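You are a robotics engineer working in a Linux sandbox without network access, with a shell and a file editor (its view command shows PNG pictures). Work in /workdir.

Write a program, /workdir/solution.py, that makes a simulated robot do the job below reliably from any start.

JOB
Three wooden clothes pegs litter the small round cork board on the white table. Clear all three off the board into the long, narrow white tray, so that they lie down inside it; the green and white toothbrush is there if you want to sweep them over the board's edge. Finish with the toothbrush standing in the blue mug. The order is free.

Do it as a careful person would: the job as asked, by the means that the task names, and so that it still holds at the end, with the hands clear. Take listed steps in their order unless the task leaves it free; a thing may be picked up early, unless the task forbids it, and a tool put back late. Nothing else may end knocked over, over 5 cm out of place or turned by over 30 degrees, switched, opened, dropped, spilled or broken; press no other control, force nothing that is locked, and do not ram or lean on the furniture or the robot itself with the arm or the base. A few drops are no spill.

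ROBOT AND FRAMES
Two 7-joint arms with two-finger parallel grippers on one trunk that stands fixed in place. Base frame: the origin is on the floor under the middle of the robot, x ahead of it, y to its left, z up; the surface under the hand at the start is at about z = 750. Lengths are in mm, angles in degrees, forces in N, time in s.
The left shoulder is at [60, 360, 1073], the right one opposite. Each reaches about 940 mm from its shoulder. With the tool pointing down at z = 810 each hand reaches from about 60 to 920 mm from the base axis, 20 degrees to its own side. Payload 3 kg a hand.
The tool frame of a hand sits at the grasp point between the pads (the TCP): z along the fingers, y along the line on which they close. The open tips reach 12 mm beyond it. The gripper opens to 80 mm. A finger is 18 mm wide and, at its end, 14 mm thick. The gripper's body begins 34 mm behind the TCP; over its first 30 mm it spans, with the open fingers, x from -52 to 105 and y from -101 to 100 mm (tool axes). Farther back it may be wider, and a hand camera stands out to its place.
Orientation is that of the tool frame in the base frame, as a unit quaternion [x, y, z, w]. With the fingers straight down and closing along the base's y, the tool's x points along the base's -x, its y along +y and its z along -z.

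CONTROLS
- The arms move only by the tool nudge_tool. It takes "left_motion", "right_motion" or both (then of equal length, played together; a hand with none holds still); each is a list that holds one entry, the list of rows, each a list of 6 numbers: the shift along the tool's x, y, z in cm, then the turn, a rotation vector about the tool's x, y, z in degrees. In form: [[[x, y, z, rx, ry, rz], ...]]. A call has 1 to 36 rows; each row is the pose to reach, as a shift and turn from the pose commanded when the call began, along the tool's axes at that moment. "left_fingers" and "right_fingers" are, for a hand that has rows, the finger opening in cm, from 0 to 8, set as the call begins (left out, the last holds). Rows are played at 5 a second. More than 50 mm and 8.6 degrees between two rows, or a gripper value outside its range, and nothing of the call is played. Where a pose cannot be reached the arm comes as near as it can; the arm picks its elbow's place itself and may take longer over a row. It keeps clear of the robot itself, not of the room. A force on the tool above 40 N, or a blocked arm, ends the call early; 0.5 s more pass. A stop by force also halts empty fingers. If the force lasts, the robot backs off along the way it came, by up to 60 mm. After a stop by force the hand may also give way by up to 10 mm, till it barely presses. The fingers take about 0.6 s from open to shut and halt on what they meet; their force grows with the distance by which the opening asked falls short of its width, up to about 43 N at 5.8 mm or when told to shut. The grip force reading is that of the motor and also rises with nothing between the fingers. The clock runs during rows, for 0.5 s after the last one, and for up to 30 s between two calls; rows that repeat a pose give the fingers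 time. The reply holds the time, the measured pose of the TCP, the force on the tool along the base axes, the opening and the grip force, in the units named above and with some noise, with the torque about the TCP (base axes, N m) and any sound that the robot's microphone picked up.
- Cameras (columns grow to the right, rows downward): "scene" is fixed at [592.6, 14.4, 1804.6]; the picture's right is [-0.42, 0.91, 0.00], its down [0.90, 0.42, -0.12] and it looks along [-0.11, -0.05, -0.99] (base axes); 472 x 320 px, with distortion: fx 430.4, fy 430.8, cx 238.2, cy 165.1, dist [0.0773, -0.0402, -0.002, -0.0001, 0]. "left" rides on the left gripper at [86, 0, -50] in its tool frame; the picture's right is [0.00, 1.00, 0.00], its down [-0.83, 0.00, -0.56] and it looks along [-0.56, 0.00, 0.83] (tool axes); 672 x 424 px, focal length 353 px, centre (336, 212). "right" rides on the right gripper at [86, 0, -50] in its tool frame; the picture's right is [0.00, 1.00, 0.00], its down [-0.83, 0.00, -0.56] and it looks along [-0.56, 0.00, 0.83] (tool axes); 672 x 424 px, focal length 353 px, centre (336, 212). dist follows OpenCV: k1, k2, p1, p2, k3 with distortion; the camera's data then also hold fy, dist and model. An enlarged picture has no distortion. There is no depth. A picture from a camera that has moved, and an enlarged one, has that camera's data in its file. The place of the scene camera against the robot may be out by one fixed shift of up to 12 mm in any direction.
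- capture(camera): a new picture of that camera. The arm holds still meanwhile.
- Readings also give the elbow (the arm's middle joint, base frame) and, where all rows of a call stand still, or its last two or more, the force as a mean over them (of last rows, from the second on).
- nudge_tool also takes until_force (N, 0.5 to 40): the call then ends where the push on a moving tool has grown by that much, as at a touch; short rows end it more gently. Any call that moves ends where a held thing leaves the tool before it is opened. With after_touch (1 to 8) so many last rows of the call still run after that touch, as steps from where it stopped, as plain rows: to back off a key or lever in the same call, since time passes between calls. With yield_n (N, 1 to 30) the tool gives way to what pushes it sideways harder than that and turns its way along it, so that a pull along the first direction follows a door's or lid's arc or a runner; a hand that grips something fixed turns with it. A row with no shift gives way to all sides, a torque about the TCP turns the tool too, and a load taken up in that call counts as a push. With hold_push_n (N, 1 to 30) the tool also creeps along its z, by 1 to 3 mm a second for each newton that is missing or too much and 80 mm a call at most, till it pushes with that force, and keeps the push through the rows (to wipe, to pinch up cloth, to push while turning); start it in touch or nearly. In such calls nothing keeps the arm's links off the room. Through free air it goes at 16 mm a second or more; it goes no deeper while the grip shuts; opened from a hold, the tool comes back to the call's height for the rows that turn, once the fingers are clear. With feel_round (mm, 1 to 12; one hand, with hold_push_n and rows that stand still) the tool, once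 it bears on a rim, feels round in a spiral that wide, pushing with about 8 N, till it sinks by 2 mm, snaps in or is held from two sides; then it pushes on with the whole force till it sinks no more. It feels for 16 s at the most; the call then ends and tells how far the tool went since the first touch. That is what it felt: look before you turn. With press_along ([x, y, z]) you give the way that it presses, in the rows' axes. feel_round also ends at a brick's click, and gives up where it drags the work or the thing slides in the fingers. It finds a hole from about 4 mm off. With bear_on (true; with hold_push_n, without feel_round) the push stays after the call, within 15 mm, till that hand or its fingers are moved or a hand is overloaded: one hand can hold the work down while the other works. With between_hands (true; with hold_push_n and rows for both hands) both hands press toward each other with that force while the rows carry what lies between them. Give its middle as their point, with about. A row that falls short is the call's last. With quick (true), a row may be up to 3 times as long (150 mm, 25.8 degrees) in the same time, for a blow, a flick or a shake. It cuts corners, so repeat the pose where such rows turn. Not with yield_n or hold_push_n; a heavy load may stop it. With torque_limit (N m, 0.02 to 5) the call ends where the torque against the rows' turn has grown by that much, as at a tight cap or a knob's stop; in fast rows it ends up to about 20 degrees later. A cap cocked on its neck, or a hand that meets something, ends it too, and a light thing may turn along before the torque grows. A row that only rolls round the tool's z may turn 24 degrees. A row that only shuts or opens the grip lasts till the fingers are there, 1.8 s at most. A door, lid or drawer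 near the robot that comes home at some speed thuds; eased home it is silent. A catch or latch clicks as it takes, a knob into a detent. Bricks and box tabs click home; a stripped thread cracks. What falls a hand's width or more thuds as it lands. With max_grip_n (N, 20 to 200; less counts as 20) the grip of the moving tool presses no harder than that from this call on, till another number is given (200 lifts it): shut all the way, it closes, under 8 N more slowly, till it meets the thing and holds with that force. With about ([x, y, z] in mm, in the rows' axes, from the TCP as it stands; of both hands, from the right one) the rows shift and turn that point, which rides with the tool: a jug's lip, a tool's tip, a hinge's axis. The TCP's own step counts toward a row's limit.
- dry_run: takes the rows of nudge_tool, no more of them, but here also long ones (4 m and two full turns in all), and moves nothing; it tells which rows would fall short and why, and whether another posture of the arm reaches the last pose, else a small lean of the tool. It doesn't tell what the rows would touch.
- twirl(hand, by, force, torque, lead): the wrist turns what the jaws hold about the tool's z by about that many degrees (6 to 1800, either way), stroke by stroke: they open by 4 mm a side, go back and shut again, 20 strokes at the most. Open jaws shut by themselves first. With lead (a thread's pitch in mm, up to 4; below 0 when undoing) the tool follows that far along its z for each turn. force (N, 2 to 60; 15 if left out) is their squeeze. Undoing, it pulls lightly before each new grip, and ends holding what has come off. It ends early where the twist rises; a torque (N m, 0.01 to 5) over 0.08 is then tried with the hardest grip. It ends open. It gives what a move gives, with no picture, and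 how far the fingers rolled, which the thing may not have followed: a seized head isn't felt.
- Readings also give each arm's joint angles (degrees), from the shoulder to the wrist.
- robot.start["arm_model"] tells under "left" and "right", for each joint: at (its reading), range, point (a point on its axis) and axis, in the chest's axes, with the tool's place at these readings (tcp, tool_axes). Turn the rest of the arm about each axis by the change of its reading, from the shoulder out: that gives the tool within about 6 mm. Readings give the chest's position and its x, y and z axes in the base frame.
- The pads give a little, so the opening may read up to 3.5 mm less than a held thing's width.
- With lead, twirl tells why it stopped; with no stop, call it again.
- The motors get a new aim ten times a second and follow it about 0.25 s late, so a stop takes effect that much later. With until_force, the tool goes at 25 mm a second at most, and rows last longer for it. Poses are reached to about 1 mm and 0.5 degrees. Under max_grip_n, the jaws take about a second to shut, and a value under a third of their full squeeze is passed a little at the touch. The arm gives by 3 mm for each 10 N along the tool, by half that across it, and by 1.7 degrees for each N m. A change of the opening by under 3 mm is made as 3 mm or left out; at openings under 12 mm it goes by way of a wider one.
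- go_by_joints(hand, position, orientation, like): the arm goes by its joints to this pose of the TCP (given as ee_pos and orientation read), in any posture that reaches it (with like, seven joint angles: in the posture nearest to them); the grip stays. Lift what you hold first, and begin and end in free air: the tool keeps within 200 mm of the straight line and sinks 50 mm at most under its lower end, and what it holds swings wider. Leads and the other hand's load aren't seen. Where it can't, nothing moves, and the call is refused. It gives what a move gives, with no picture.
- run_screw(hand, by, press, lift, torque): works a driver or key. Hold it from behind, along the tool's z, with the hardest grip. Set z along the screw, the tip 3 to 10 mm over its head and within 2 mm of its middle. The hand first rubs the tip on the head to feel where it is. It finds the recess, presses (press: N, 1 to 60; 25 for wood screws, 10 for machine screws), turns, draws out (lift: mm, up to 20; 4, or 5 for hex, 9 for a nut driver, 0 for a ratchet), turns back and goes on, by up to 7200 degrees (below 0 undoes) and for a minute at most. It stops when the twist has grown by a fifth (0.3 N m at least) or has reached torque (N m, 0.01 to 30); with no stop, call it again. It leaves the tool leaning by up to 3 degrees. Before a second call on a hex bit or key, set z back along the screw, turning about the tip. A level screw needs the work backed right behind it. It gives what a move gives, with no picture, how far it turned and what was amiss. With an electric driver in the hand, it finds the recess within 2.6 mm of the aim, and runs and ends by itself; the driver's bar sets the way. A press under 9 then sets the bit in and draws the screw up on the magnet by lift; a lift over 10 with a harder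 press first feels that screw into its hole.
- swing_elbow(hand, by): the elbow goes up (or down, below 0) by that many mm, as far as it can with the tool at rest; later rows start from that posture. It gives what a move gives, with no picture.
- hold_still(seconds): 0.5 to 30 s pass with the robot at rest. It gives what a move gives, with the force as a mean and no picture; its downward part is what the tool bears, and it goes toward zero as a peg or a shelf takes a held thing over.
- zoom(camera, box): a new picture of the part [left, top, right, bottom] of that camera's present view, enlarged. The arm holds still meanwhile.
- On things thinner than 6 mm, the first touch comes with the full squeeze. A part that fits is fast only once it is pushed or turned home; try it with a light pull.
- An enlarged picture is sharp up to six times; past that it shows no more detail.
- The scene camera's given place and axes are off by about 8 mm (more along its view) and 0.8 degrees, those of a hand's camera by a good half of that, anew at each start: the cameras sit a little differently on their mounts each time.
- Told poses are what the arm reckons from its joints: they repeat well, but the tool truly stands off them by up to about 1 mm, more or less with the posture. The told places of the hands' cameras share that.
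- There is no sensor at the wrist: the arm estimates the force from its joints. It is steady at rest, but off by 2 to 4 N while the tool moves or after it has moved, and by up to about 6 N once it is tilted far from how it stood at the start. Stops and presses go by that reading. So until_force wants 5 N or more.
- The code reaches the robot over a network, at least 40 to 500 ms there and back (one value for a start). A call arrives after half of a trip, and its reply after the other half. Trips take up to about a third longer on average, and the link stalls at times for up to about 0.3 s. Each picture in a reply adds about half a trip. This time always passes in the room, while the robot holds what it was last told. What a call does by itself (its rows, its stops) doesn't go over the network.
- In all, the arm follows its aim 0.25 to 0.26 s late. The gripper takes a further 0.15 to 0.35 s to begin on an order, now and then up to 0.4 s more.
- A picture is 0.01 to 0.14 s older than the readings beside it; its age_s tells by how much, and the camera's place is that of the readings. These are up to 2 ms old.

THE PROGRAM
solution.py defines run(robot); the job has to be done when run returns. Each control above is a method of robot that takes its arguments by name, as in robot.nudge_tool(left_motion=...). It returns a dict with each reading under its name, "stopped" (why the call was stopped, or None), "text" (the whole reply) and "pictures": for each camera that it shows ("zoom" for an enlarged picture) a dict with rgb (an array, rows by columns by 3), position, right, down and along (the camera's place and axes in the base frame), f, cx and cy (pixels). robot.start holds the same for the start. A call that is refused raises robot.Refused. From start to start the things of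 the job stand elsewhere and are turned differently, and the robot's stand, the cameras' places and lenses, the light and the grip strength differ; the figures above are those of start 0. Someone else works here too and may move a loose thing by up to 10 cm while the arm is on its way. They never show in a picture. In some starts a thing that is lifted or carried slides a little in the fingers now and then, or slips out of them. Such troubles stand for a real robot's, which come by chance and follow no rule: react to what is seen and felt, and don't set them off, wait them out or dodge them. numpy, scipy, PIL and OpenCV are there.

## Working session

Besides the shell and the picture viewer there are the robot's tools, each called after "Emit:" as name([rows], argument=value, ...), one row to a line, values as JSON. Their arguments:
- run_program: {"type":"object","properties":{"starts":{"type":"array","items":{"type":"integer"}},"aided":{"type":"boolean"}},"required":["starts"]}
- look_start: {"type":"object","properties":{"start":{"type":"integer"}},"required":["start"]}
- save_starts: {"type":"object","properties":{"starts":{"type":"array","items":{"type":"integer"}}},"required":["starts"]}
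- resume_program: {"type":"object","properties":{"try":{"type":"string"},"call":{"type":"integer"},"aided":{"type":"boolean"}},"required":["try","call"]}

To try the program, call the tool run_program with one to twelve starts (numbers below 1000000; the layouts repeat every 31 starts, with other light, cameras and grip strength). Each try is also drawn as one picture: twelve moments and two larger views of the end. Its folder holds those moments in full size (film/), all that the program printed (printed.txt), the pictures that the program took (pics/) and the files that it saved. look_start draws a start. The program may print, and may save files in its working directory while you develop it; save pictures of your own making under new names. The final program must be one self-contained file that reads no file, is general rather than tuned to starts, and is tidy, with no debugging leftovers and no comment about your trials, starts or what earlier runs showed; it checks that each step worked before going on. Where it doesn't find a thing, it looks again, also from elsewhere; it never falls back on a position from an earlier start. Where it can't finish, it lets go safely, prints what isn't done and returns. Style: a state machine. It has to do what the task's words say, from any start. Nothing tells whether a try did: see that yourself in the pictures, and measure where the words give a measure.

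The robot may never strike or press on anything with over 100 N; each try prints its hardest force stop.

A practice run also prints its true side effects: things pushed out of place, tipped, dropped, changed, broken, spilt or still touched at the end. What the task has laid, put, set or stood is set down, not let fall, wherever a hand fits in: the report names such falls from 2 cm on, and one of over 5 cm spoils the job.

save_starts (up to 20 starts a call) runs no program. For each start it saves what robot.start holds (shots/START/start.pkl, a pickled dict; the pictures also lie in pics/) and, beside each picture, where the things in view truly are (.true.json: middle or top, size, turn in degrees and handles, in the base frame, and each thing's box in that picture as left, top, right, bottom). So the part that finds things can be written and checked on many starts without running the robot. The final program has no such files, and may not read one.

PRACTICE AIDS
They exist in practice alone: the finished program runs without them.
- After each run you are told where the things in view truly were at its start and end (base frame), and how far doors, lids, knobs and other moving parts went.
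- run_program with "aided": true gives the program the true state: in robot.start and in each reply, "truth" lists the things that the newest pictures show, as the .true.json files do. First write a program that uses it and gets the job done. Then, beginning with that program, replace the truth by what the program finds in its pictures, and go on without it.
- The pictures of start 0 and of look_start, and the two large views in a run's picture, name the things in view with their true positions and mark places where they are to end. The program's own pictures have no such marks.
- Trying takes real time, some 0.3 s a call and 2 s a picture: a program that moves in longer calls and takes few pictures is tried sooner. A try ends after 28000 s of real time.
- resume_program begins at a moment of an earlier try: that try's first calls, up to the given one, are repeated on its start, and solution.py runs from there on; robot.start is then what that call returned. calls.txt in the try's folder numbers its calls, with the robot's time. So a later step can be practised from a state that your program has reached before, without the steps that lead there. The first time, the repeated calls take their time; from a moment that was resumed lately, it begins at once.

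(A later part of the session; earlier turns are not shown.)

```bash
cd /workdir && ls -la . src dev runs && wc -l src/*.py && cat src/a_core.py
```

```text
.:
total 96
drwxr-xr-x 10 agent agent  4096 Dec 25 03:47 .
drwxr-xr-x 22 root  root   4096 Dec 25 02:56 ..
drwxr-xr-x  2 agent agent  4096 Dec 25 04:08 __pycache__
drwxr-xr-x  3 agent agent  4096 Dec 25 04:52 dev
drwxr-xr-x  2 agent agent  4096 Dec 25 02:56 pics
drwxr-xr-x 24 agent agent  4096 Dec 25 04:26 runs
drwxr-xr-x 42 agent agent  4096 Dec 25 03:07 shots
-rw-r--r--  1 agent agent 53605 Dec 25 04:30 solution.py
drwxr-xr-x  2 agent agent  4096 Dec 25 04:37 src
drwxr-xr-x  3 agent agent  4096 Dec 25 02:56 start0
drwxr-xr-x  2 agent agent  4096 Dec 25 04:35 view

dev:
total 188
drwxr-xr-x  3 agent agent 4096 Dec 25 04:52 .
drwxr-xr-x 10 agent agent 4096 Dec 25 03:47 ..
-rw-r--r--  1 agent agent 3937 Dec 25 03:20 ba.py
-rw-r--r--  1 agent agent 1799 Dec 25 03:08 base.py
-rwxr-xr-x  1 agent agent  252 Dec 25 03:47 build.sh
-rw-r--r--  1 agent agent  685 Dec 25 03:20 cal.pkl
-rw-r--r--  1 agent agent  243 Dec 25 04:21 e.py
-rw-r--r--  1 agent agent 1374 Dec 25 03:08 ex1.py
-rw-r--r--  1 agent agent 1184 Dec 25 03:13 ex2.py
-rw-r--r--  1 agent agent 3448 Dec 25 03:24 ex3.py
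-rw-r--r--  1 agent agent  847 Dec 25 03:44 f2.py
-rw-r--r--  1 agent agent  718 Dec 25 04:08 f3.py
-rw-r--r--  1 agent agent 3001 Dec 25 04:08 fake.py
-rw-r--r--  1 agent agent 3604 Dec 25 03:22 fcal.py
-rw-r--r--  1 agent agent 2051 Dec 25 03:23 fcal2.py
-rw-r--r--  1 agent agent 2210 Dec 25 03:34 ik0.py
-rw-r--r--  1 agent agent 2801 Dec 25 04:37 lib.py
-rw-r--r--  1 agent agent 2119 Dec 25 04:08 logger.py
-rw-r--r--  1 agent agent  574 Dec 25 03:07 mont.py
drwxr-xr-x  2 agent agent 4096 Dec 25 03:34 old
-rw-r--r--  1 agent agent 1484 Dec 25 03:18 pad.py
-rw-r--r--  1 agent agent 1028 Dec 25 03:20 pad2.py
-rw-r--r--  1 agent agent 1474 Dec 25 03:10 rect.py
-rw-r--r--  1 agent agent 1087 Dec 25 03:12 rel.py
-rw-r--r--  1 agent agent  247 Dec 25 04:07 show.py
-rw-r--r--  1 agent agent  654 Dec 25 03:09 showlog.py
-rw-r--r--  1 agent agent 5913 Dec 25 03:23 startcal.pkl
-rw-r--r--  1 agent agent 1323 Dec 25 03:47 stub.py
-rw-r--r--  1 agent agent 1581 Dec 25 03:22 t1.py
-rw-r--r--  1 agent agent 1240 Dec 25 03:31 t2.py
-rw-r--r--  1 agent agent 1928 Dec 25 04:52 t_br.py
-rw-r--r--  1 agent agent  527 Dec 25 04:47 t_hov.py
-rw-r--r--  1 agent agent 1035 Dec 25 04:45 t_peg.py
-rw-r--r--  1 agent agent 1933 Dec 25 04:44 t_peg2.py
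-rw-r--r--  1 agent agent 1191 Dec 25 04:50 t_sur.py
-rw-r--r--  1 agent agent  526 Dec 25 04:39 t_tray.py
-rw-r--r--  1 agent agent 1071 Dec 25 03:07 tab.py
-rw-r--r--  1 agent agent 1305 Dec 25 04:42 truth.py
-rw-r--r--  1 agent agent  338 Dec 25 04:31 v1.py
-rw-r--r--  1 agent agent  585 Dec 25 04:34 v2.py
-rw-r--r--  1 agent agent 1471 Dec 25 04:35 v3.py
-rw-r--r--  1 agent agent  998 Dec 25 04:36 v4.py
-rw-r--r--  1 agent agent  890 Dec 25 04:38 v5.py
-rw-r--r--  1 agent agent 1818 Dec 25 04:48 v6.py
-rw-r--r--  1 agent agent 1007 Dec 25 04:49 v7.py
-rw-r--r--  1 agent agent  548 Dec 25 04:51 v8.py

runs:
total 96
drwxr-xr-x 24 agent agent 4096 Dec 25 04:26 .
drwxr-xr-x 10 agent agent 4096 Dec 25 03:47 ..
drwxr-xr-x  4 agent agent 4096 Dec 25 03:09 003_start0
drwxr-xr-x  4 agent agent 4096 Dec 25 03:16 004_start18
drwxr-xr-x  4 agent agent 4096 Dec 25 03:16 004_start2
drwxr-xr-x  4 agent agent 4096 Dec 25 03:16 004_start28
drwxr-xr-x  4 agent agent 4096 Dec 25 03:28 005_start10
drwxr-xr-x  4 agent agent 4096 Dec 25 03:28 005_start26
drwxr-xr-x  4 agent agent 4096 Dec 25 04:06 006_start3
drwxr-xr-x  4 agent agent 4096 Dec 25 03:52 006_start30
drwxr-xr-x  4 agent agent 4096 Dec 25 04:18 007_start0
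drwxr-xr-x  4 agent agent 4096 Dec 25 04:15 007_start1
drwxr-xr-x  4 agent agent 4096 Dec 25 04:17 007_start13
drwxr-xr-x  4 agent agent 4096 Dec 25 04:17 007_start15
drwxr-xr-x  4 agent agent 4096 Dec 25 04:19 007_start16
drwxr-xr-x  4 agent agent 4096 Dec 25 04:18 007_start17
drwxr-xr-x  4 agent agent 4096 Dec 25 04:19 007_start19
drwxr-xr-x  4 agent agent 4096 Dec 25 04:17 007_start2
drwxr-xr-x  4 agent agent 4096 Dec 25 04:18 007_start28
drwxr-xr-x  4 agent agent 4096 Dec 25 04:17 007_start4
drwxr-xr-x  4 agent agent 4096 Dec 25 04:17 007_start5
drwxr-xr-x  4 agent agent 4096 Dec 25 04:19 007_start6
drwxr-xr-x  4 agent agent 4096 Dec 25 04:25 008_start6
drwxr-xr-x  4 agent agent 4096 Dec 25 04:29 009_start0

src:
total 92
drwxr-xr-x  2 agent agent  4096 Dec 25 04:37 .
drwxr-xr-x 10 agent agent  4096 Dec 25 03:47 ..
-rw-r--r--  1 agent agent 19061 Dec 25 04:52 a_core.py
-rw-r--r--  1 agent agent  6725 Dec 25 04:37 b_camera.py
-rw-r--r--  1 agent agent 23283 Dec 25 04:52 c_vision.py
-rw-r--r--  1 agent agent 12550 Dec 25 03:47 d_plan.py
-rw-r--r--  1 agent agent 12945 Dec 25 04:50 e_job.py
  426 src/a_core.py
  124 src/b_camera.py
  459 src/c_vision.py
  238 src/d_plan.py
  294 src/e_job.py
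 1541 total
"""Clear the clothes pegs off the cork board into the tray and stand the toothbrush in the mug.

Lengths are in mm and angles in degrees, in the base frame. A pose is [x, y, z, yaw, pitch, roll]
of a tool: with all angles zero the fingers point down and the hand's camera is on the robot's
side; a positive pitch raises the camera's side.
"""
from collections import Counter, namedtuple
from enum import Enum, auto
from itertools import product

import cv2
import numpy as np
from scipy import ndimage
from scipy.optimize import minimize
from scipy.spatial.transform import Rotation

# Sizes of the things, and the heights at which they rest.
TABLE = 750.0
TRAY_FLOOR, TRAY_RIM, TRAY_HALF_LENGTH, TRAY_HALF_WIDTH = 753.0, 773.0, 111.0, 35.0
BOARD_TOP, BOARD_RADIUS = 779.0, 50.0
PEG_COUNT, PEG_SIZE = 3, np.array([72.0, 12.4, 10.0])
MUG_FLOOR, MUG_RIM, MUG_RADIUS, MUG_HANDLE_REACH = 758.0, 845.0, 39.0, 77.0
BRUSH_HALF_LENGTH, BRUSH_AXIS = 95.0, 754.5

# The hand, in its tool frame.
DOWN = np.diag([-1.0, 1.0, -1.0])
CAMERA_AT = np.array([86.4, 0.0, -50.0])
CAMERA_AXES = np.array([[0, 1, 0], [-0.8268, 0, -0.5625], [-0.5625, 0, 0.8268]]).T
CAMERA_DOWN_PITCH = 34.0
WIDE_OPEN = 80.0
UP = np.array([0.0, 0.0, 1.0, 0.0, 0.0, 0.0])

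ROOM_TO_TRAVEL, ROOM_TO_WORK = 15.0, 3.0
TOUCH_FORCE = 7.0


# ---------------------------------------------------------------- geometry

def wrap(angle, middle=0.0):
    """The same angle within half a turn of middle."""
    return (angle - middle + 180.0) % 360.0 - 180.0 + middle


def heading(yaw):
    """Level unit vector(s) at that yaw."""
    a = np.radians(yaw)
    return np.stack([np.cos(a), np.sin(a), np.zeros_like(a)], -1)


def bearing(vector):
    return np.degrees(np.arctan2(vector[..., 1], vector[..., 0]))


def turned(yaw, pitch=0.0, roll=0.0):
    """Rotation matrix (or matrices) from yaw, pitch and roll."""
    angles = np.stack(np.broadcast_arrays(yaw, pitch, roll), -1)
    return Rotation.from_euler('ZYX', angles, degrees=True).as_matrix()


def tool_axes(pose):
    return turned(pose[..., 3], pose[..., 4], pose[..., 5]) @ DOWN


def pose_of(position, axes):
    return np.r_[position, Rotation.from_matrix(axes @ DOWN).as_euler('ZYX', degrees=True)]


def placed(points, pose):
    """Points of the tool frame in the base frame, for one pose or many."""
    return points @ np.swapaxes(tool_axes(pose), -1, -2) + pose[..., None, :3]


def grid(*values):
    """All combinations of these values, one in each row."""
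    return np.stack(np.meshgrid(*values, indexing='ij'), -1).reshape(-1, len(values)).astype(float)


def balls(radius, xs, ys, zs):
    return grid(xs, ys, zs, [radius])


def steps(way, step=40.0, turn=7.0):
    """Closely spaced poses along a list of poses, with a short rest at each corner."""
    poses = []
    for a, b in zip(way[:-1], way[1:]):
        count = max(np.linalg.norm((b - a)[:3]) / step, np.abs((b - a)[3:]).sum() / turn, 1.0)
        poses.extend(np.linspace(a, b, int(np.ceil(count)) + 1))
    return np.array(poses[1:])


HAND_BALLS = np.concatenate([
    balls(8, [-14, 14], np.linspace(-94, 94, 13), [-42, -70, -102]),
    balls(9, [-43], [-10, 10], [-52, -75]),
    balls(11, [81, 97], [-9, 9], [-52, -72]),
    balls(14, [38, 60], [0], [-84]),
    balls(46, [0], [0], [-140, -180, -225]),
    balls(32, [-45, 45], [-45, 45], [-125])])


def finger_points(opening):
    """Points on the tips and edges of both fingers."""
    tip = grid(np.linspace(-8.8, 8.8, 6), np.linspace(0, 14, 5), [12])
    flanks = [(x, y, z) for x in (-8.8, 0, 8.8)
              for z, thickness in ((5, 14), (-2, 14), (-8, 14), (-16, 20), (-25, 26))
              for y in (0, thickness)]
    finger = np.r_[tip, flanks] + [0, opening / 2, 0]
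    return np.r_[finger, finger * [1, -1, 1]]


class Bar:
    """A long thing: its middle, the yaw of its x axis and how far that axis rises."""

    def __init__(self, centre, yaw, rise=0.0):
        self.centre, self.yaw, self.rise = np.array(centre, float), float(yaw), float(rise)
        self.axes = turned(self.yaw, -self.rise)

    def points(self, own):
        """Points of its own frame in the base frame."""
        return np.asarray(own, float) @ self.axes.T + self.centre

    def own(self, points):
        return (points - self.centre) @ self.axes


class Tray(Bar):
    """The tray. In its frame the straight wall is on the +y side and the bowed one on the -y side."""

    def __init__(self, x, y, yaw):
        super().__init__([x, y, 0.0], yaw)

    @staticmethod
    def bow(x):
        return 0.00195 * x ** 2 - TRAY_HALF_WIDTH

    def depth(self, points):
        """How far points lie inside the line of the rim."""
        x, y, _ = np.moveaxis(self.own(points), -1, 0)
        return np.minimum.reduce([TRAY_HALF_LENGTH - np.abs(x), TRAY_HALF_WIDTH - y, y - self.bow(x)])

    def height(self, points):
        depth = self.depth(points)
        return np.where(depth < -2, TABLE, np.interp(depth, [1.5, 5.0], [TRAY_RIM, TRAY_FLOOR]))


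Mug = namedtuple('Mug', 'centre handle_yaw')
# An upright box with rounded corners; a low one is something that the fingers work in and around.
Solid = namedtuple('Solid', 'x y yaw half_x half_y radius bottom top low', defaults=(False,))


def distance_to(solids, spheres):
    """The gap between each sphere (x, y, z, radius) and the nearest solid."""
    nearest = np.full(spheres.shape[:-1], np.inf)
    for s in solids:
        cos, sin, _ = heading(s.yaw)
        dx, dy = spheres[..., 0] - s.x, spheres[..., 1] - s.y
        a, b = np.abs(dx * cos + dy * sin) - s.half_x, np.abs(dy * cos - dx * sin) - s.half_y
        side = np.hypot(np.maximum(a, 0), np.maximum(b, 0)) + np.minimum(np.maximum(a, b), 0) - s.radius
        over = np.maximum(s.bottom - spheres[..., 2], spheres[..., 2] - s.top)
        gap = np.hypot(np.maximum(side, 0), np.maximum(over, 0)) + np.minimum(np.maximum(side, over), 0)
        nearest = np.minimum(nearest, gap)
    return nearest - spheres[..., 3]


# ---------------------------------------------------------------- the arms

class Arm:
    """One arm: its kinematics, its latest readings, its moves and its camera."""

    def __init__(self, robot, side):
        self.robot, self.side = robot, side
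        model = robot.start['arm_model'][side]
        chest, chest_axes = np.array(robot.start['chest position']), np.array(robot.start['chest axes'])
        self.zero, self.limits = np.radians(model['at']), np.radians(model['range'])
        self.axes = np.array(model['axis']) @ chest_axes
        self.axes /= np.linalg.norm(self.axes, axis=1, keepdims=True)
        self.pivots = np.array(model['point']) @ chest_axes + chest
        self.tcp = np.array(model['tcp']) @ chest_axes + chest
        self.tool = Rotation.from_matrix((np.array(model['tool_axes']) @ chest_axes).T).as_matrix()
        self.shoulder = self.pivots[0]
        self.free_roll = np.sign(self.axes[6, 2]) * np.mean(model['range'][6])
        self.rest = np.array([400.0, np.sign(self.shoulder[1]) * 380.0, 1200.0, 0.0, 0.0, 0.0])
        self.pose = np.zeros(6)
        self.read(robot.start)
        self.first_pose = self.pose
        self.camera = Camera(robot.start['pictures'][side], self.width)

    def read(self, reply):
        axes = Rotation.from_quat(reply[self.side + '_orientation']).as_matrix()
        pose = pose_of(reply[self.side + '_ee_pos'], axes)
        pose[3] = wrap(pose[3], self.pose[3])
        self.pose = pose
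        self.joints = np.radians(reply[self.side + '_joint angles'])
        self.width = reply[self.side + '_width']

    def easy_yaw(self, position):
        """The yaw that leaves the wrist the most roll either way at that place."""
        return bearing(position[..., :3] - self.shoulder) + self.free_roll

    def unwound(self, pose):
        """The same pose with its yaw counted so that the wrist can roll there."""
        return np.r_[pose[:3], wrap(pose[3], self.easy_yaw(pose)), pose[4:]]

    def chain(self, joints):
        """The tool's position and axes, and each joint's axis and pivot."""
        turns = Rotation.from_rotvec(self.axes * (joints - self.zero)[:, None]).as_matrix()
        turn, shift, axes, pivots = np.eye(3), np.zeros(3), [], []
        for axis, pivot, own_turn in zip(self.axes, self.pivots, turns):
            axes.append(turn @ axis)
            pivots.append(turn @ pivot + shift)
            turn = turn @ own_turn
            shift = pivots[-1] - turn @ pivot
        return turn @ self.tcp + shift, turn @ self.tool, np.array(axes), np.array(pivots)

    def solve(self, joints, poses):
        """Yield the joint angles at each pose, with whether the pose is reached in comfort."""
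        low, high = self.limits[:, 0] + np.radians(7), self.limits[:, 1] - np.radians(7)
        low[3], low[5] = np.radians(25), np.radians(10)  # the elbow and the wrist stay bent
        low, high = np.minimum(low, joints - 0.02), np.maximum(high, joints + 0.02)
        for pose, wanted in zip(poses, tool_axes(poses)):
            for _ in range(2):
                tcp, tool, axes, pivots = self.chain(joints)
                jacobian = np.r_[np.cross(axes, tcp - pivots).T / 300, axes.T]
                error = np.r_[(pose[:3] - tcp) / 300, Rotation.from_matrix(wanted @ tool.T).as_rotvec()]
                change = jacobian.T @ np.linalg.solve(jacobian @ jacobian.T + 1e-4 * np.eye(6), error)
                joints = joints + change
            yield joints, np.abs(change).max() < 0.05 and (joints > low).all() and (joints < high).all()

    def follow(self, joints, poses):
        """The joint angles along these poses, or None if one of them is not reached in comfort."""
        track = []
        for joints, reached in self.solve(joints, poses):
            if not reached:
                return None
            track.append(joints)
        return track

    def reaches(self, pose):
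        return list(self.solve(self.zero, steps([self.first_pose, pose], 50.0, 10.0)))[-1][1]

    def link_balls(self, joints):
        """Spheres that enclose the arm from the shoulder to the wrist."""
        _, _, axes, pivots = self.chain(joints)
        wrist = pivots[4]
        thick = np.r_[np.linspace(pivots[0], pivots[2], 4), np.linspace(pivots[3], wrist, 7)]
        thin = [wrist + 45 * axes[5], wrist - 45 * axes[5]]
        return np.r_[np.c_[thick, np.full(11, 70.0)], np.c_[thin, [45.0, 45.0]]]

    def solids(self):
        """The arm as it stands, as obstacles for the other one."""
        hand = np.r_[balls(65, [0], [-70, 0, 70], [-45]), balls(70, [0], [0], [-140, -220]),
                     balls(50, [88], [0], [-60])]
        hand[:, :3] = placed(hand[:, :3], self.pose)
        return [Solid(x, y, 0, 0, 0, r, z - r, z + r)
                for x, y, z, r in np.r_[hand, self.link_balls(self.joints)]]

    def move(self, *way, opening=None, step=40.0, **options):
        """Move through these poses; returns why the move was stopped early, or None."""
        if opening is not None:
            options[self.side + '_fingers'] = float(opening) / 10
        poses = steps([self.pose, *way], step)
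        while len(poses):
            axes = tool_axes(self.pose)
            turns = Rotation.from_matrix(axes.T @ tool_axes(poses[:36])).as_rotvec(degrees=True)
            count = int(np.argmax(np.r_[np.linalg.norm(turns, axis=1) > 160, True]))
            rows = np.c_[(poses[:count, :3] - self.pose[:3]) @ axes / 10, turns[:count]]
            reply = self.robot.nudge_tool(**{self.side + '_motion': [rows.tolist()]}, **options)
            self.read(reply)
            if reply['stopped']:
                return reply['stopped']
            poses = poses[count:]
        return None

    def feel(self, *way, step=5.0):
        """Move slowly through these poses until something is touched; tells whether it was."""
        return self.move(*way, step=step, until_force=TOUCH_FORCE) is not None

    def grip(self, opening):
        """Set the fingers and wait for them."""
        self.move(self.pose, self.pose, opening=opening)

    def near(self, pose, slack=4.0):
        miss = pose - self.pose
        return np.linalg.norm(miss[:3]) < slack and np.abs(miss[3:]).max() < slack

    def look(self):
        return View(self.robot.capture(camera=self.side)['pictures'][self.side], self.camera, self.width)


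# A move to goal with the fingers that far open and the spheres of load in hand. A leg of work
# goes straight and lets the fingers near the low things; any other may take a way round.
Leg = namedtuple('Leg', 'goal opening work load', defaults=(False, None))


class Room:
    """What is known of the things around the robot, and the ways that keep clear of them."""

    def __init__(self, arms):
        self.arms = arms
        self.tray = self.board = self.mug = self.brush = None
        self.pegs = []
        self.bystanders = [Solid(0, 0, 0, 110, 360, 20, 0, 1100)]

    def level_under(self, point):
        """The height of the board, the tray's floor or the table under a point."""
        if np.linalg.norm((point - self.board)[:2]) < BOARD_RADIUS:
            return self.board[2]
        return TRAY_FLOOR if self.tray.depth(point) > 0 else TABLE

    def solids(self, arm=None, brush=True):
        """Everything that this arm must keep clear of."""
        solids = [Solid(600, 0, 0, 2000, 2000, 0, 0, TABLE, True), *self.bystanders]
        for other in self.arms:
            if arm is not None and other is not arm:
                solids += other.solids()
        if self.tray is not None:
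            solids.append(Solid(*self.tray.centre[:2], self.tray.yaw, 105, 29, 8, 0, TRAY_RIM, True))
        if self.board is not None:
            solids.append(Solid(*self.board[:2], 0, 0, 0, BOARD_RADIUS, 0, self.board[2], True))
        for peg in self.pegs:
            top = peg.centre[2] + 6 + 36 * abs(peg.axes[2, 0])
            solids.append(Solid(*peg.centre[:2], peg.yaw, 36, 6, 0, 0, top, True))
        if brush and self.brush is not None:
            for x, y, z in self.brush.points(grid(np.linspace(-85, 85, 8), [0], [3])):
                solids.append(Solid(x, y, 0, 0, 0, 12, 0, z + 9, True))
        if self.mug is not None:
            centre, yaw = self.mug
            solids.append(Solid(*centre[:2], 0, 0, 0, MUG_RADIUS, 0, MUG_RIM))
            solids.append(Solid(*(centre + 50 * heading(yaw))[:2], yaw, 17, 3, 11, 0, MUG_RIM - 10))
        return solids

    def clearance(self, arm, poses, leg):
        """The least gap between the hand (with its load) and anything else, at each pose."""
        solids = self.solids(arm)
        slim = finger_points(leg.opening)[::3]
        slim = np.c_[slim, np.zeros(len(slim))]
        if leg.load is not None:
            slim = np.r_[slim, leg.load]
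        gaps = []
        for spheres, obstacles in ((HAND_BALLS, solids),
                                   (slim, [s for s in solids if not (leg.work and s.low)])):
            points = placed(spheres[:, :3], poses)
            radii = np.broadcast_to(spheres[:, 3:], (*points.shape[:-1], 1))
            gaps.append(distance_to(obstacles, np.concatenate([points, radii], -1)).min(-1))
        return np.minimum(*gaps)

    @staticmethod
    def ways(start, leg):
        """Ways from start to the leg's goal, the shortest first."""
        goal = leg.goal
        yield [goal]
        if leg.work:
            return
        least = max(start[2], goal[2])
        for height in [least] + [z for z in (900, 960, 1020, 1080, 1150, 1230) if z > least + 20]:
            out, back = start + UP * (height - start[2]), goal + UP * (height - goal[2])
            yield [out, back, goal]
            yield [back, goal]
            yield [out, np.r_[back[:3], out[3:]], back, goal]
            yield [out, np.r_[out[:3], back[3:]], back, goal]
            for x, y in ((480, (out[1] + back[1]) / 2), (420, 0)):
                nearer = np.r_[x, y, height]
                yield [(start + out) / 2, np.r_[nearer, out[3:]], np.r_[nearer, back[3:]], back, goal]
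                yield [out, np.r_[nearer, (out[3] + back[3]) / 2, 5, 0], back, goal]

    def route(self, arm, leg, start=None, joints=None):
        """A clear way for this leg and the joint angles at its end, or None."""
        if start is None:
            start, joints = arm.pose, arm.joints
        at_start, at_goal = self.clearance(arm, np.array([start, leg.goal]), leg)
        if at_goal < ROOM_TO_WORK:
            return None
        wanted = min(ROOM_TO_WORK if leg.work else ROOM_TO_TRAVEL, at_start - 1, at_goal - 1)
        best, best_gap = None, min(ROOM_TO_WORK, at_start - 1) - 1e-6
        for way in self.ways(start, leg):
            poses = steps([start, *way], 25.0)
            gap = self.clearance(arm, poses, leg).min()
            track = arm.follow(joints, poses) if gap > best_gap else None
            if track is None:
                continue
            links = np.array([arm.link_balls(q)[4:] for q in track])
            gap = min(gap, distance_to(self.solids(arm), links).min())
            if gap > best_gap:
                best, best_gap = (way, track[-1]), gap
            if gap >= wanted:
                break
        return best

    def feasible(self, arm, legs):
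        """Whether the arm can make these legs one after the other."""
        if any(self.clearance(arm, leg.goal, leg) < ROOM_TO_WORK or not arm.reaches(leg.goal) for leg in legs[::-1]):
            return False
        pose, joints = arm.pose, arm.joints
        for leg in legs:
            found = self.route(arm, leg, pose, joints)
            if found is None:
                return False
            pose, joints = leg.goal, found[1]
        return True


class Relief:
    """A map of heights about a place, a little widened: how low fingers and pegs can go."""
    REACH = 320

    def __init__(self, room, middle, without=None):
        self.corner = np.round(middle[:2]) - self.REACH
        x, y = np.mgrid[:2 * self.REACH, :2 * self.REACH] + self.corner[:, None, None]
        points = np.stack([x, y, np.zeros_like(x)], -1)
        fixed = np.full(x.shape, TABLE)
        if room.tray is not None:
            fixed = room.tray.height(points)
            fixed[np.hypot(x - room.board[0], y - room.board[1]) < BOARD_RADIUS] = room.board[2]
        self.fixed = ndimage.grey_dilation(fixed, footprint=np.hypot(*np.mgrid[-2:3, -2:3]) <= 2)
        self.all = self.fixed.copy()
        for peg in room.pegs:
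            if peg is not without:
                top = peg.points(grid(np.arange(-37, 37.1, 0.5), np.arange(-7, 7.1, 0.5), [5]))
                np.maximum.at(self.all, self.cells(top), top[:, 2])

    def cells(self, points):
        cells = np.clip(np.rint(points[..., :2] - self.corner).astype(int), 0, 2 * self.REACH - 1)
        return cells[..., 0], cells[..., 1]

    def lift(self, points, pegs=True):
        """How far each set of points must rise to be clear (below zero: how far it could sink)."""
        return ((self.all if pegs else self.fixed)[self.cells(points)] - points[..., 2]).max(-1)
```

```bash
cd /workdir && cat src/b_camera.py
```

```text
# ---------------------------------------------------------------- the hand cameras

# The outline of a finger pad as its camera sees it: x, y from the pad's face, and z.
PAD_OUTLINE = np.array([
    (8.9, -0.1, 10.3), (9.2, 9.3, 10.2), (9.5, 9.2, -5.1), (9.1, 7.8, -5.6), (-7.1, 7.6, -5.7),
    (-7.7, -0.3, -5.2), (-8.5, 0.0, 1.6), (-4.9, 0.1, 1.9), (-8.5, 0.0, 6.2), (-8.9, 0.2, 8.6),
    (-6.7, -0.1, 11.4), (-2.5, -0.1, 12.8), (2.3, 0.3, 11.0), (3.0, 0.0, 12.6), (6.3, -0.2, 12.2)])
FINGER_HULL = np.r_[grid([-10, 10], [-1, 15], [13, -8]), grid([-11, 11], [0, 48], [-50])]


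def sample(image, pixels, outside=np.nan):
    """The image's values at pixels (column, row), interpolated."""
    return ndimage.map_coordinates(image, [pixels[..., 1], pixels[..., 0]], order=1, cval=outside)


def calibrate(picture, opening):
    """The shift and turn of a hand camera on its mount, from where it sees the open pads."""
    grey = cv2.GaussianBlur(picture['rgb'].astype(np.float32).mean(2), (0, 0), 0.7) + 20
    points, ahead, sides = [], [], []
    for side in (-1, 1):
        corners = (PAD_OUTLINE + [0, opening / 2, 0]) * [1, side, 1]
        for a, b in zip(corners, np.roll(corners, -1, 0)):
            count = int(np.linalg.norm(b - a))
            if count >= 3:
                points.extend(np.linspace(a, b, count + 1)[1:-1])
                ahead.extend(np.linspace(a, b, count + 1)[2:])
                sides.extend([side] * (count - 1))
    points, ahead = ((np.array(p) - CAMERA_AT) @ CAMERA_AXES for p in (points, ahead))

    def pixels(seen):
        return seen[..., :2] / seen[..., 2:] * picture['f'] + [picture['cx'] - 0.5, picture['cy'] - 0.5]

    def outline(error):
        return pixels((points - error[:3]) @ Rotation.from_rotvec(error[3:], degrees=True).as_matrix())

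    tangents = pixels(ahead) - pixels(points)
    outward = tangents[:, ::-1] * [1, -1] * (np.array(sides) / np.linalg.norm(tangents, axis=1))[:, None]
    shifts = grid(np.arange(-10, 10.1, 0.6), np.arange(-10, 10.1, 0.6), np.arange(-21, 21.1, 1.5))
    at, out = pixels(points[::3] - shifts[:, None]), 3 * outward[::3]
    contrast = np.clip(np.log(sample(grey, at + out) / sample(grey, at - out)), -0.4, 0.4)
    error = np.r_[shifts[np.nan_to_num(contrast, nan=0.1).mean(1).argmax()], 0, 0, 0]
    usual = np.array([8, 8, 12, 0.3, 0.3, 0.3])
    for reach in (5, 3, 2, 2):
        at, offsets = outline(error), np.arange(-reach, reach + 0.01, 0.25)
        line, out = at[:, None] + offsets[:, None] * outward[:, None], 0.75 * outward[:, None]
        edge = np.nan_to_num(sample(grey, line + out) - sample(grey, line - out))
        found = (edge.max(1) > 6) & (edge.argmax(1) % (len(offsets) - 1) > 0)
        peak = np.clip(edge - 0.7 * edge.max(1, keepdims=True), 0, None) + 1e-9
        miss = (peak * offsets).sum(1) / peak.sum(1)
        slopes = np.stack([((outline(error + d) - at) * outward).sum(1) for d in 1e-3 * np.eye(6)], 1) * 1e3
        weight = found / np.hypot(1, 3 * miss / reach)
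        error = error + np.linalg.lstsq(np.r_[slopes * weight[:, None], np.diag(1 / usual)],
                                        np.r_[miss * weight, -error / usual], rcond=None)[0]
    return error if (found & (np.abs(miss) < 1)).mean() > 0.4 else np.zeros(6)


class Camera:
    """A hand camera: how it sits on its mount and what colour it sees grey things in."""

    def __init__(self, picture, opening):
        self.error = calibrate(picture, opening)
        rgb = picture['rgb'].reshape(-1, 3) + 1.0
        self.white = np.median(rgb / rgb.mean(1, keepdims=True), 0).astype(np.float32)


def ramp(values, low, high):
    return np.clip((values - low) / (high - low), 0, 1)


class View:
    """A picture of a hand camera, with the camera's corrected place and maps of what it shows.

    The maps are NaN where the fingers hide the view."""

    def __init__(self, picture, camera, opening):
        told = Rotation.from_matrix(np.stack([picture[k] for k in ('right', 'down', 'along')], 1))
        self.position = np.array(picture['position']) + told.apply(camera.error[:3])
        self.axes = (told * Rotation.from_rotvec(camera.error[3:], degrees=True)).as_matrix()
        self.focal, self.middle = picture['f'], np.array([picture['cx'], picture['cy']]) - 0.5
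        rgb = cv2.GaussianBlur(picture['rgb'] / camera.white, (0, 0), 0.7)
        hidden = np.zeros(rgb.shape[:2], np.uint8)
        for side in (-1, 1):
            finger = (FINGER_HULL + [0, opening / 2, 0]) * [1, side, 1]
            self.paint(hidden, self.pixels(told.apply((finger - CAMERA_AT) @ CAMERA_AXES) + picture['position']), 1)
        rgb[hidden > 0] = np.nan
        floor = 0.08 * np.nanmedian(rgb)
        red, green, blue = np.moveaxis(np.log(rgb + floor), 2, 0)
        self.light = np.log(rgb.mean(2) + floor)
        self.wood = np.log(np.maximum(rgb[..., 0] - rgb[..., 2], 0) + 2 * floor)
        self.orange = ramp(red - blue, 0.2, 0.5) * ramp(red - green, 0.1, 0.2) * ramp(green - blue, 0.05, 0.15)
        self.red = ramp(red - green, 0.3, 0.6) * ramp(blue - green, -0.2, -0.1)
        self.green = ramp(green - np.maximum(red, blue), 0.08, 0.32)
        self.blue = ramp(blue - np.maximum(red, green - 0.2), 0.2, 0.6)
        self.white = np.where(self.orange + self.green + self.blue < 0.2, self.light, np.nan)

    def pixels(self, points):
        seen = (points - self.position) @ self.axes
        return seen[..., :2] / np.maximum(seen[..., 2:], 1.0) * self.focal + self.middle

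    def at(self, name, points):
        """The values of that map at a two-way array of points; NaN where they are out of view."""
        return cv2.remap(getattr(self, name), self.pixels(points).astype(np.float32), None,
                         cv2.INTER_LINEAR, borderValue=np.nan)

    def on_level(self, pixels, z):
        """Where the rays through these pixels meet the level z."""
        rays = np.concatenate([(pixels - self.middle) / self.focal, np.ones_like(pixels[..., :1])], -1)
        rays = rays @ self.axes.T
        return self.position + rays * (z - self.position[2]) / np.minimum(rays[..., 2:], -1e-3)

    @staticmethod
    def paint(canvas, pixels, value):
        """Fill the convex hull of these pixels."""
        corners = np.rint(np.clip(pixels, -1500, 1500) * 16).astype(np.int32)
        cv2.fillConvexPoly(canvas, cv2.convexHull(corners), value, shift=4)


def view_pose(target, distance, yaw, pitch=CAMERA_DOWN_PITCH):
    """The pose from which the hand camera has target in the middle of what the fingers leave free."""
    pose = np.array([0.0, 0.0, 0.0, yaw, pitch, 0.0])
    pose[:3] = target - tool_axes(pose) @ (CAMERA_AT + CAMERA_AXES @ [0, -0.12 * distance, distance])
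    return pose
```

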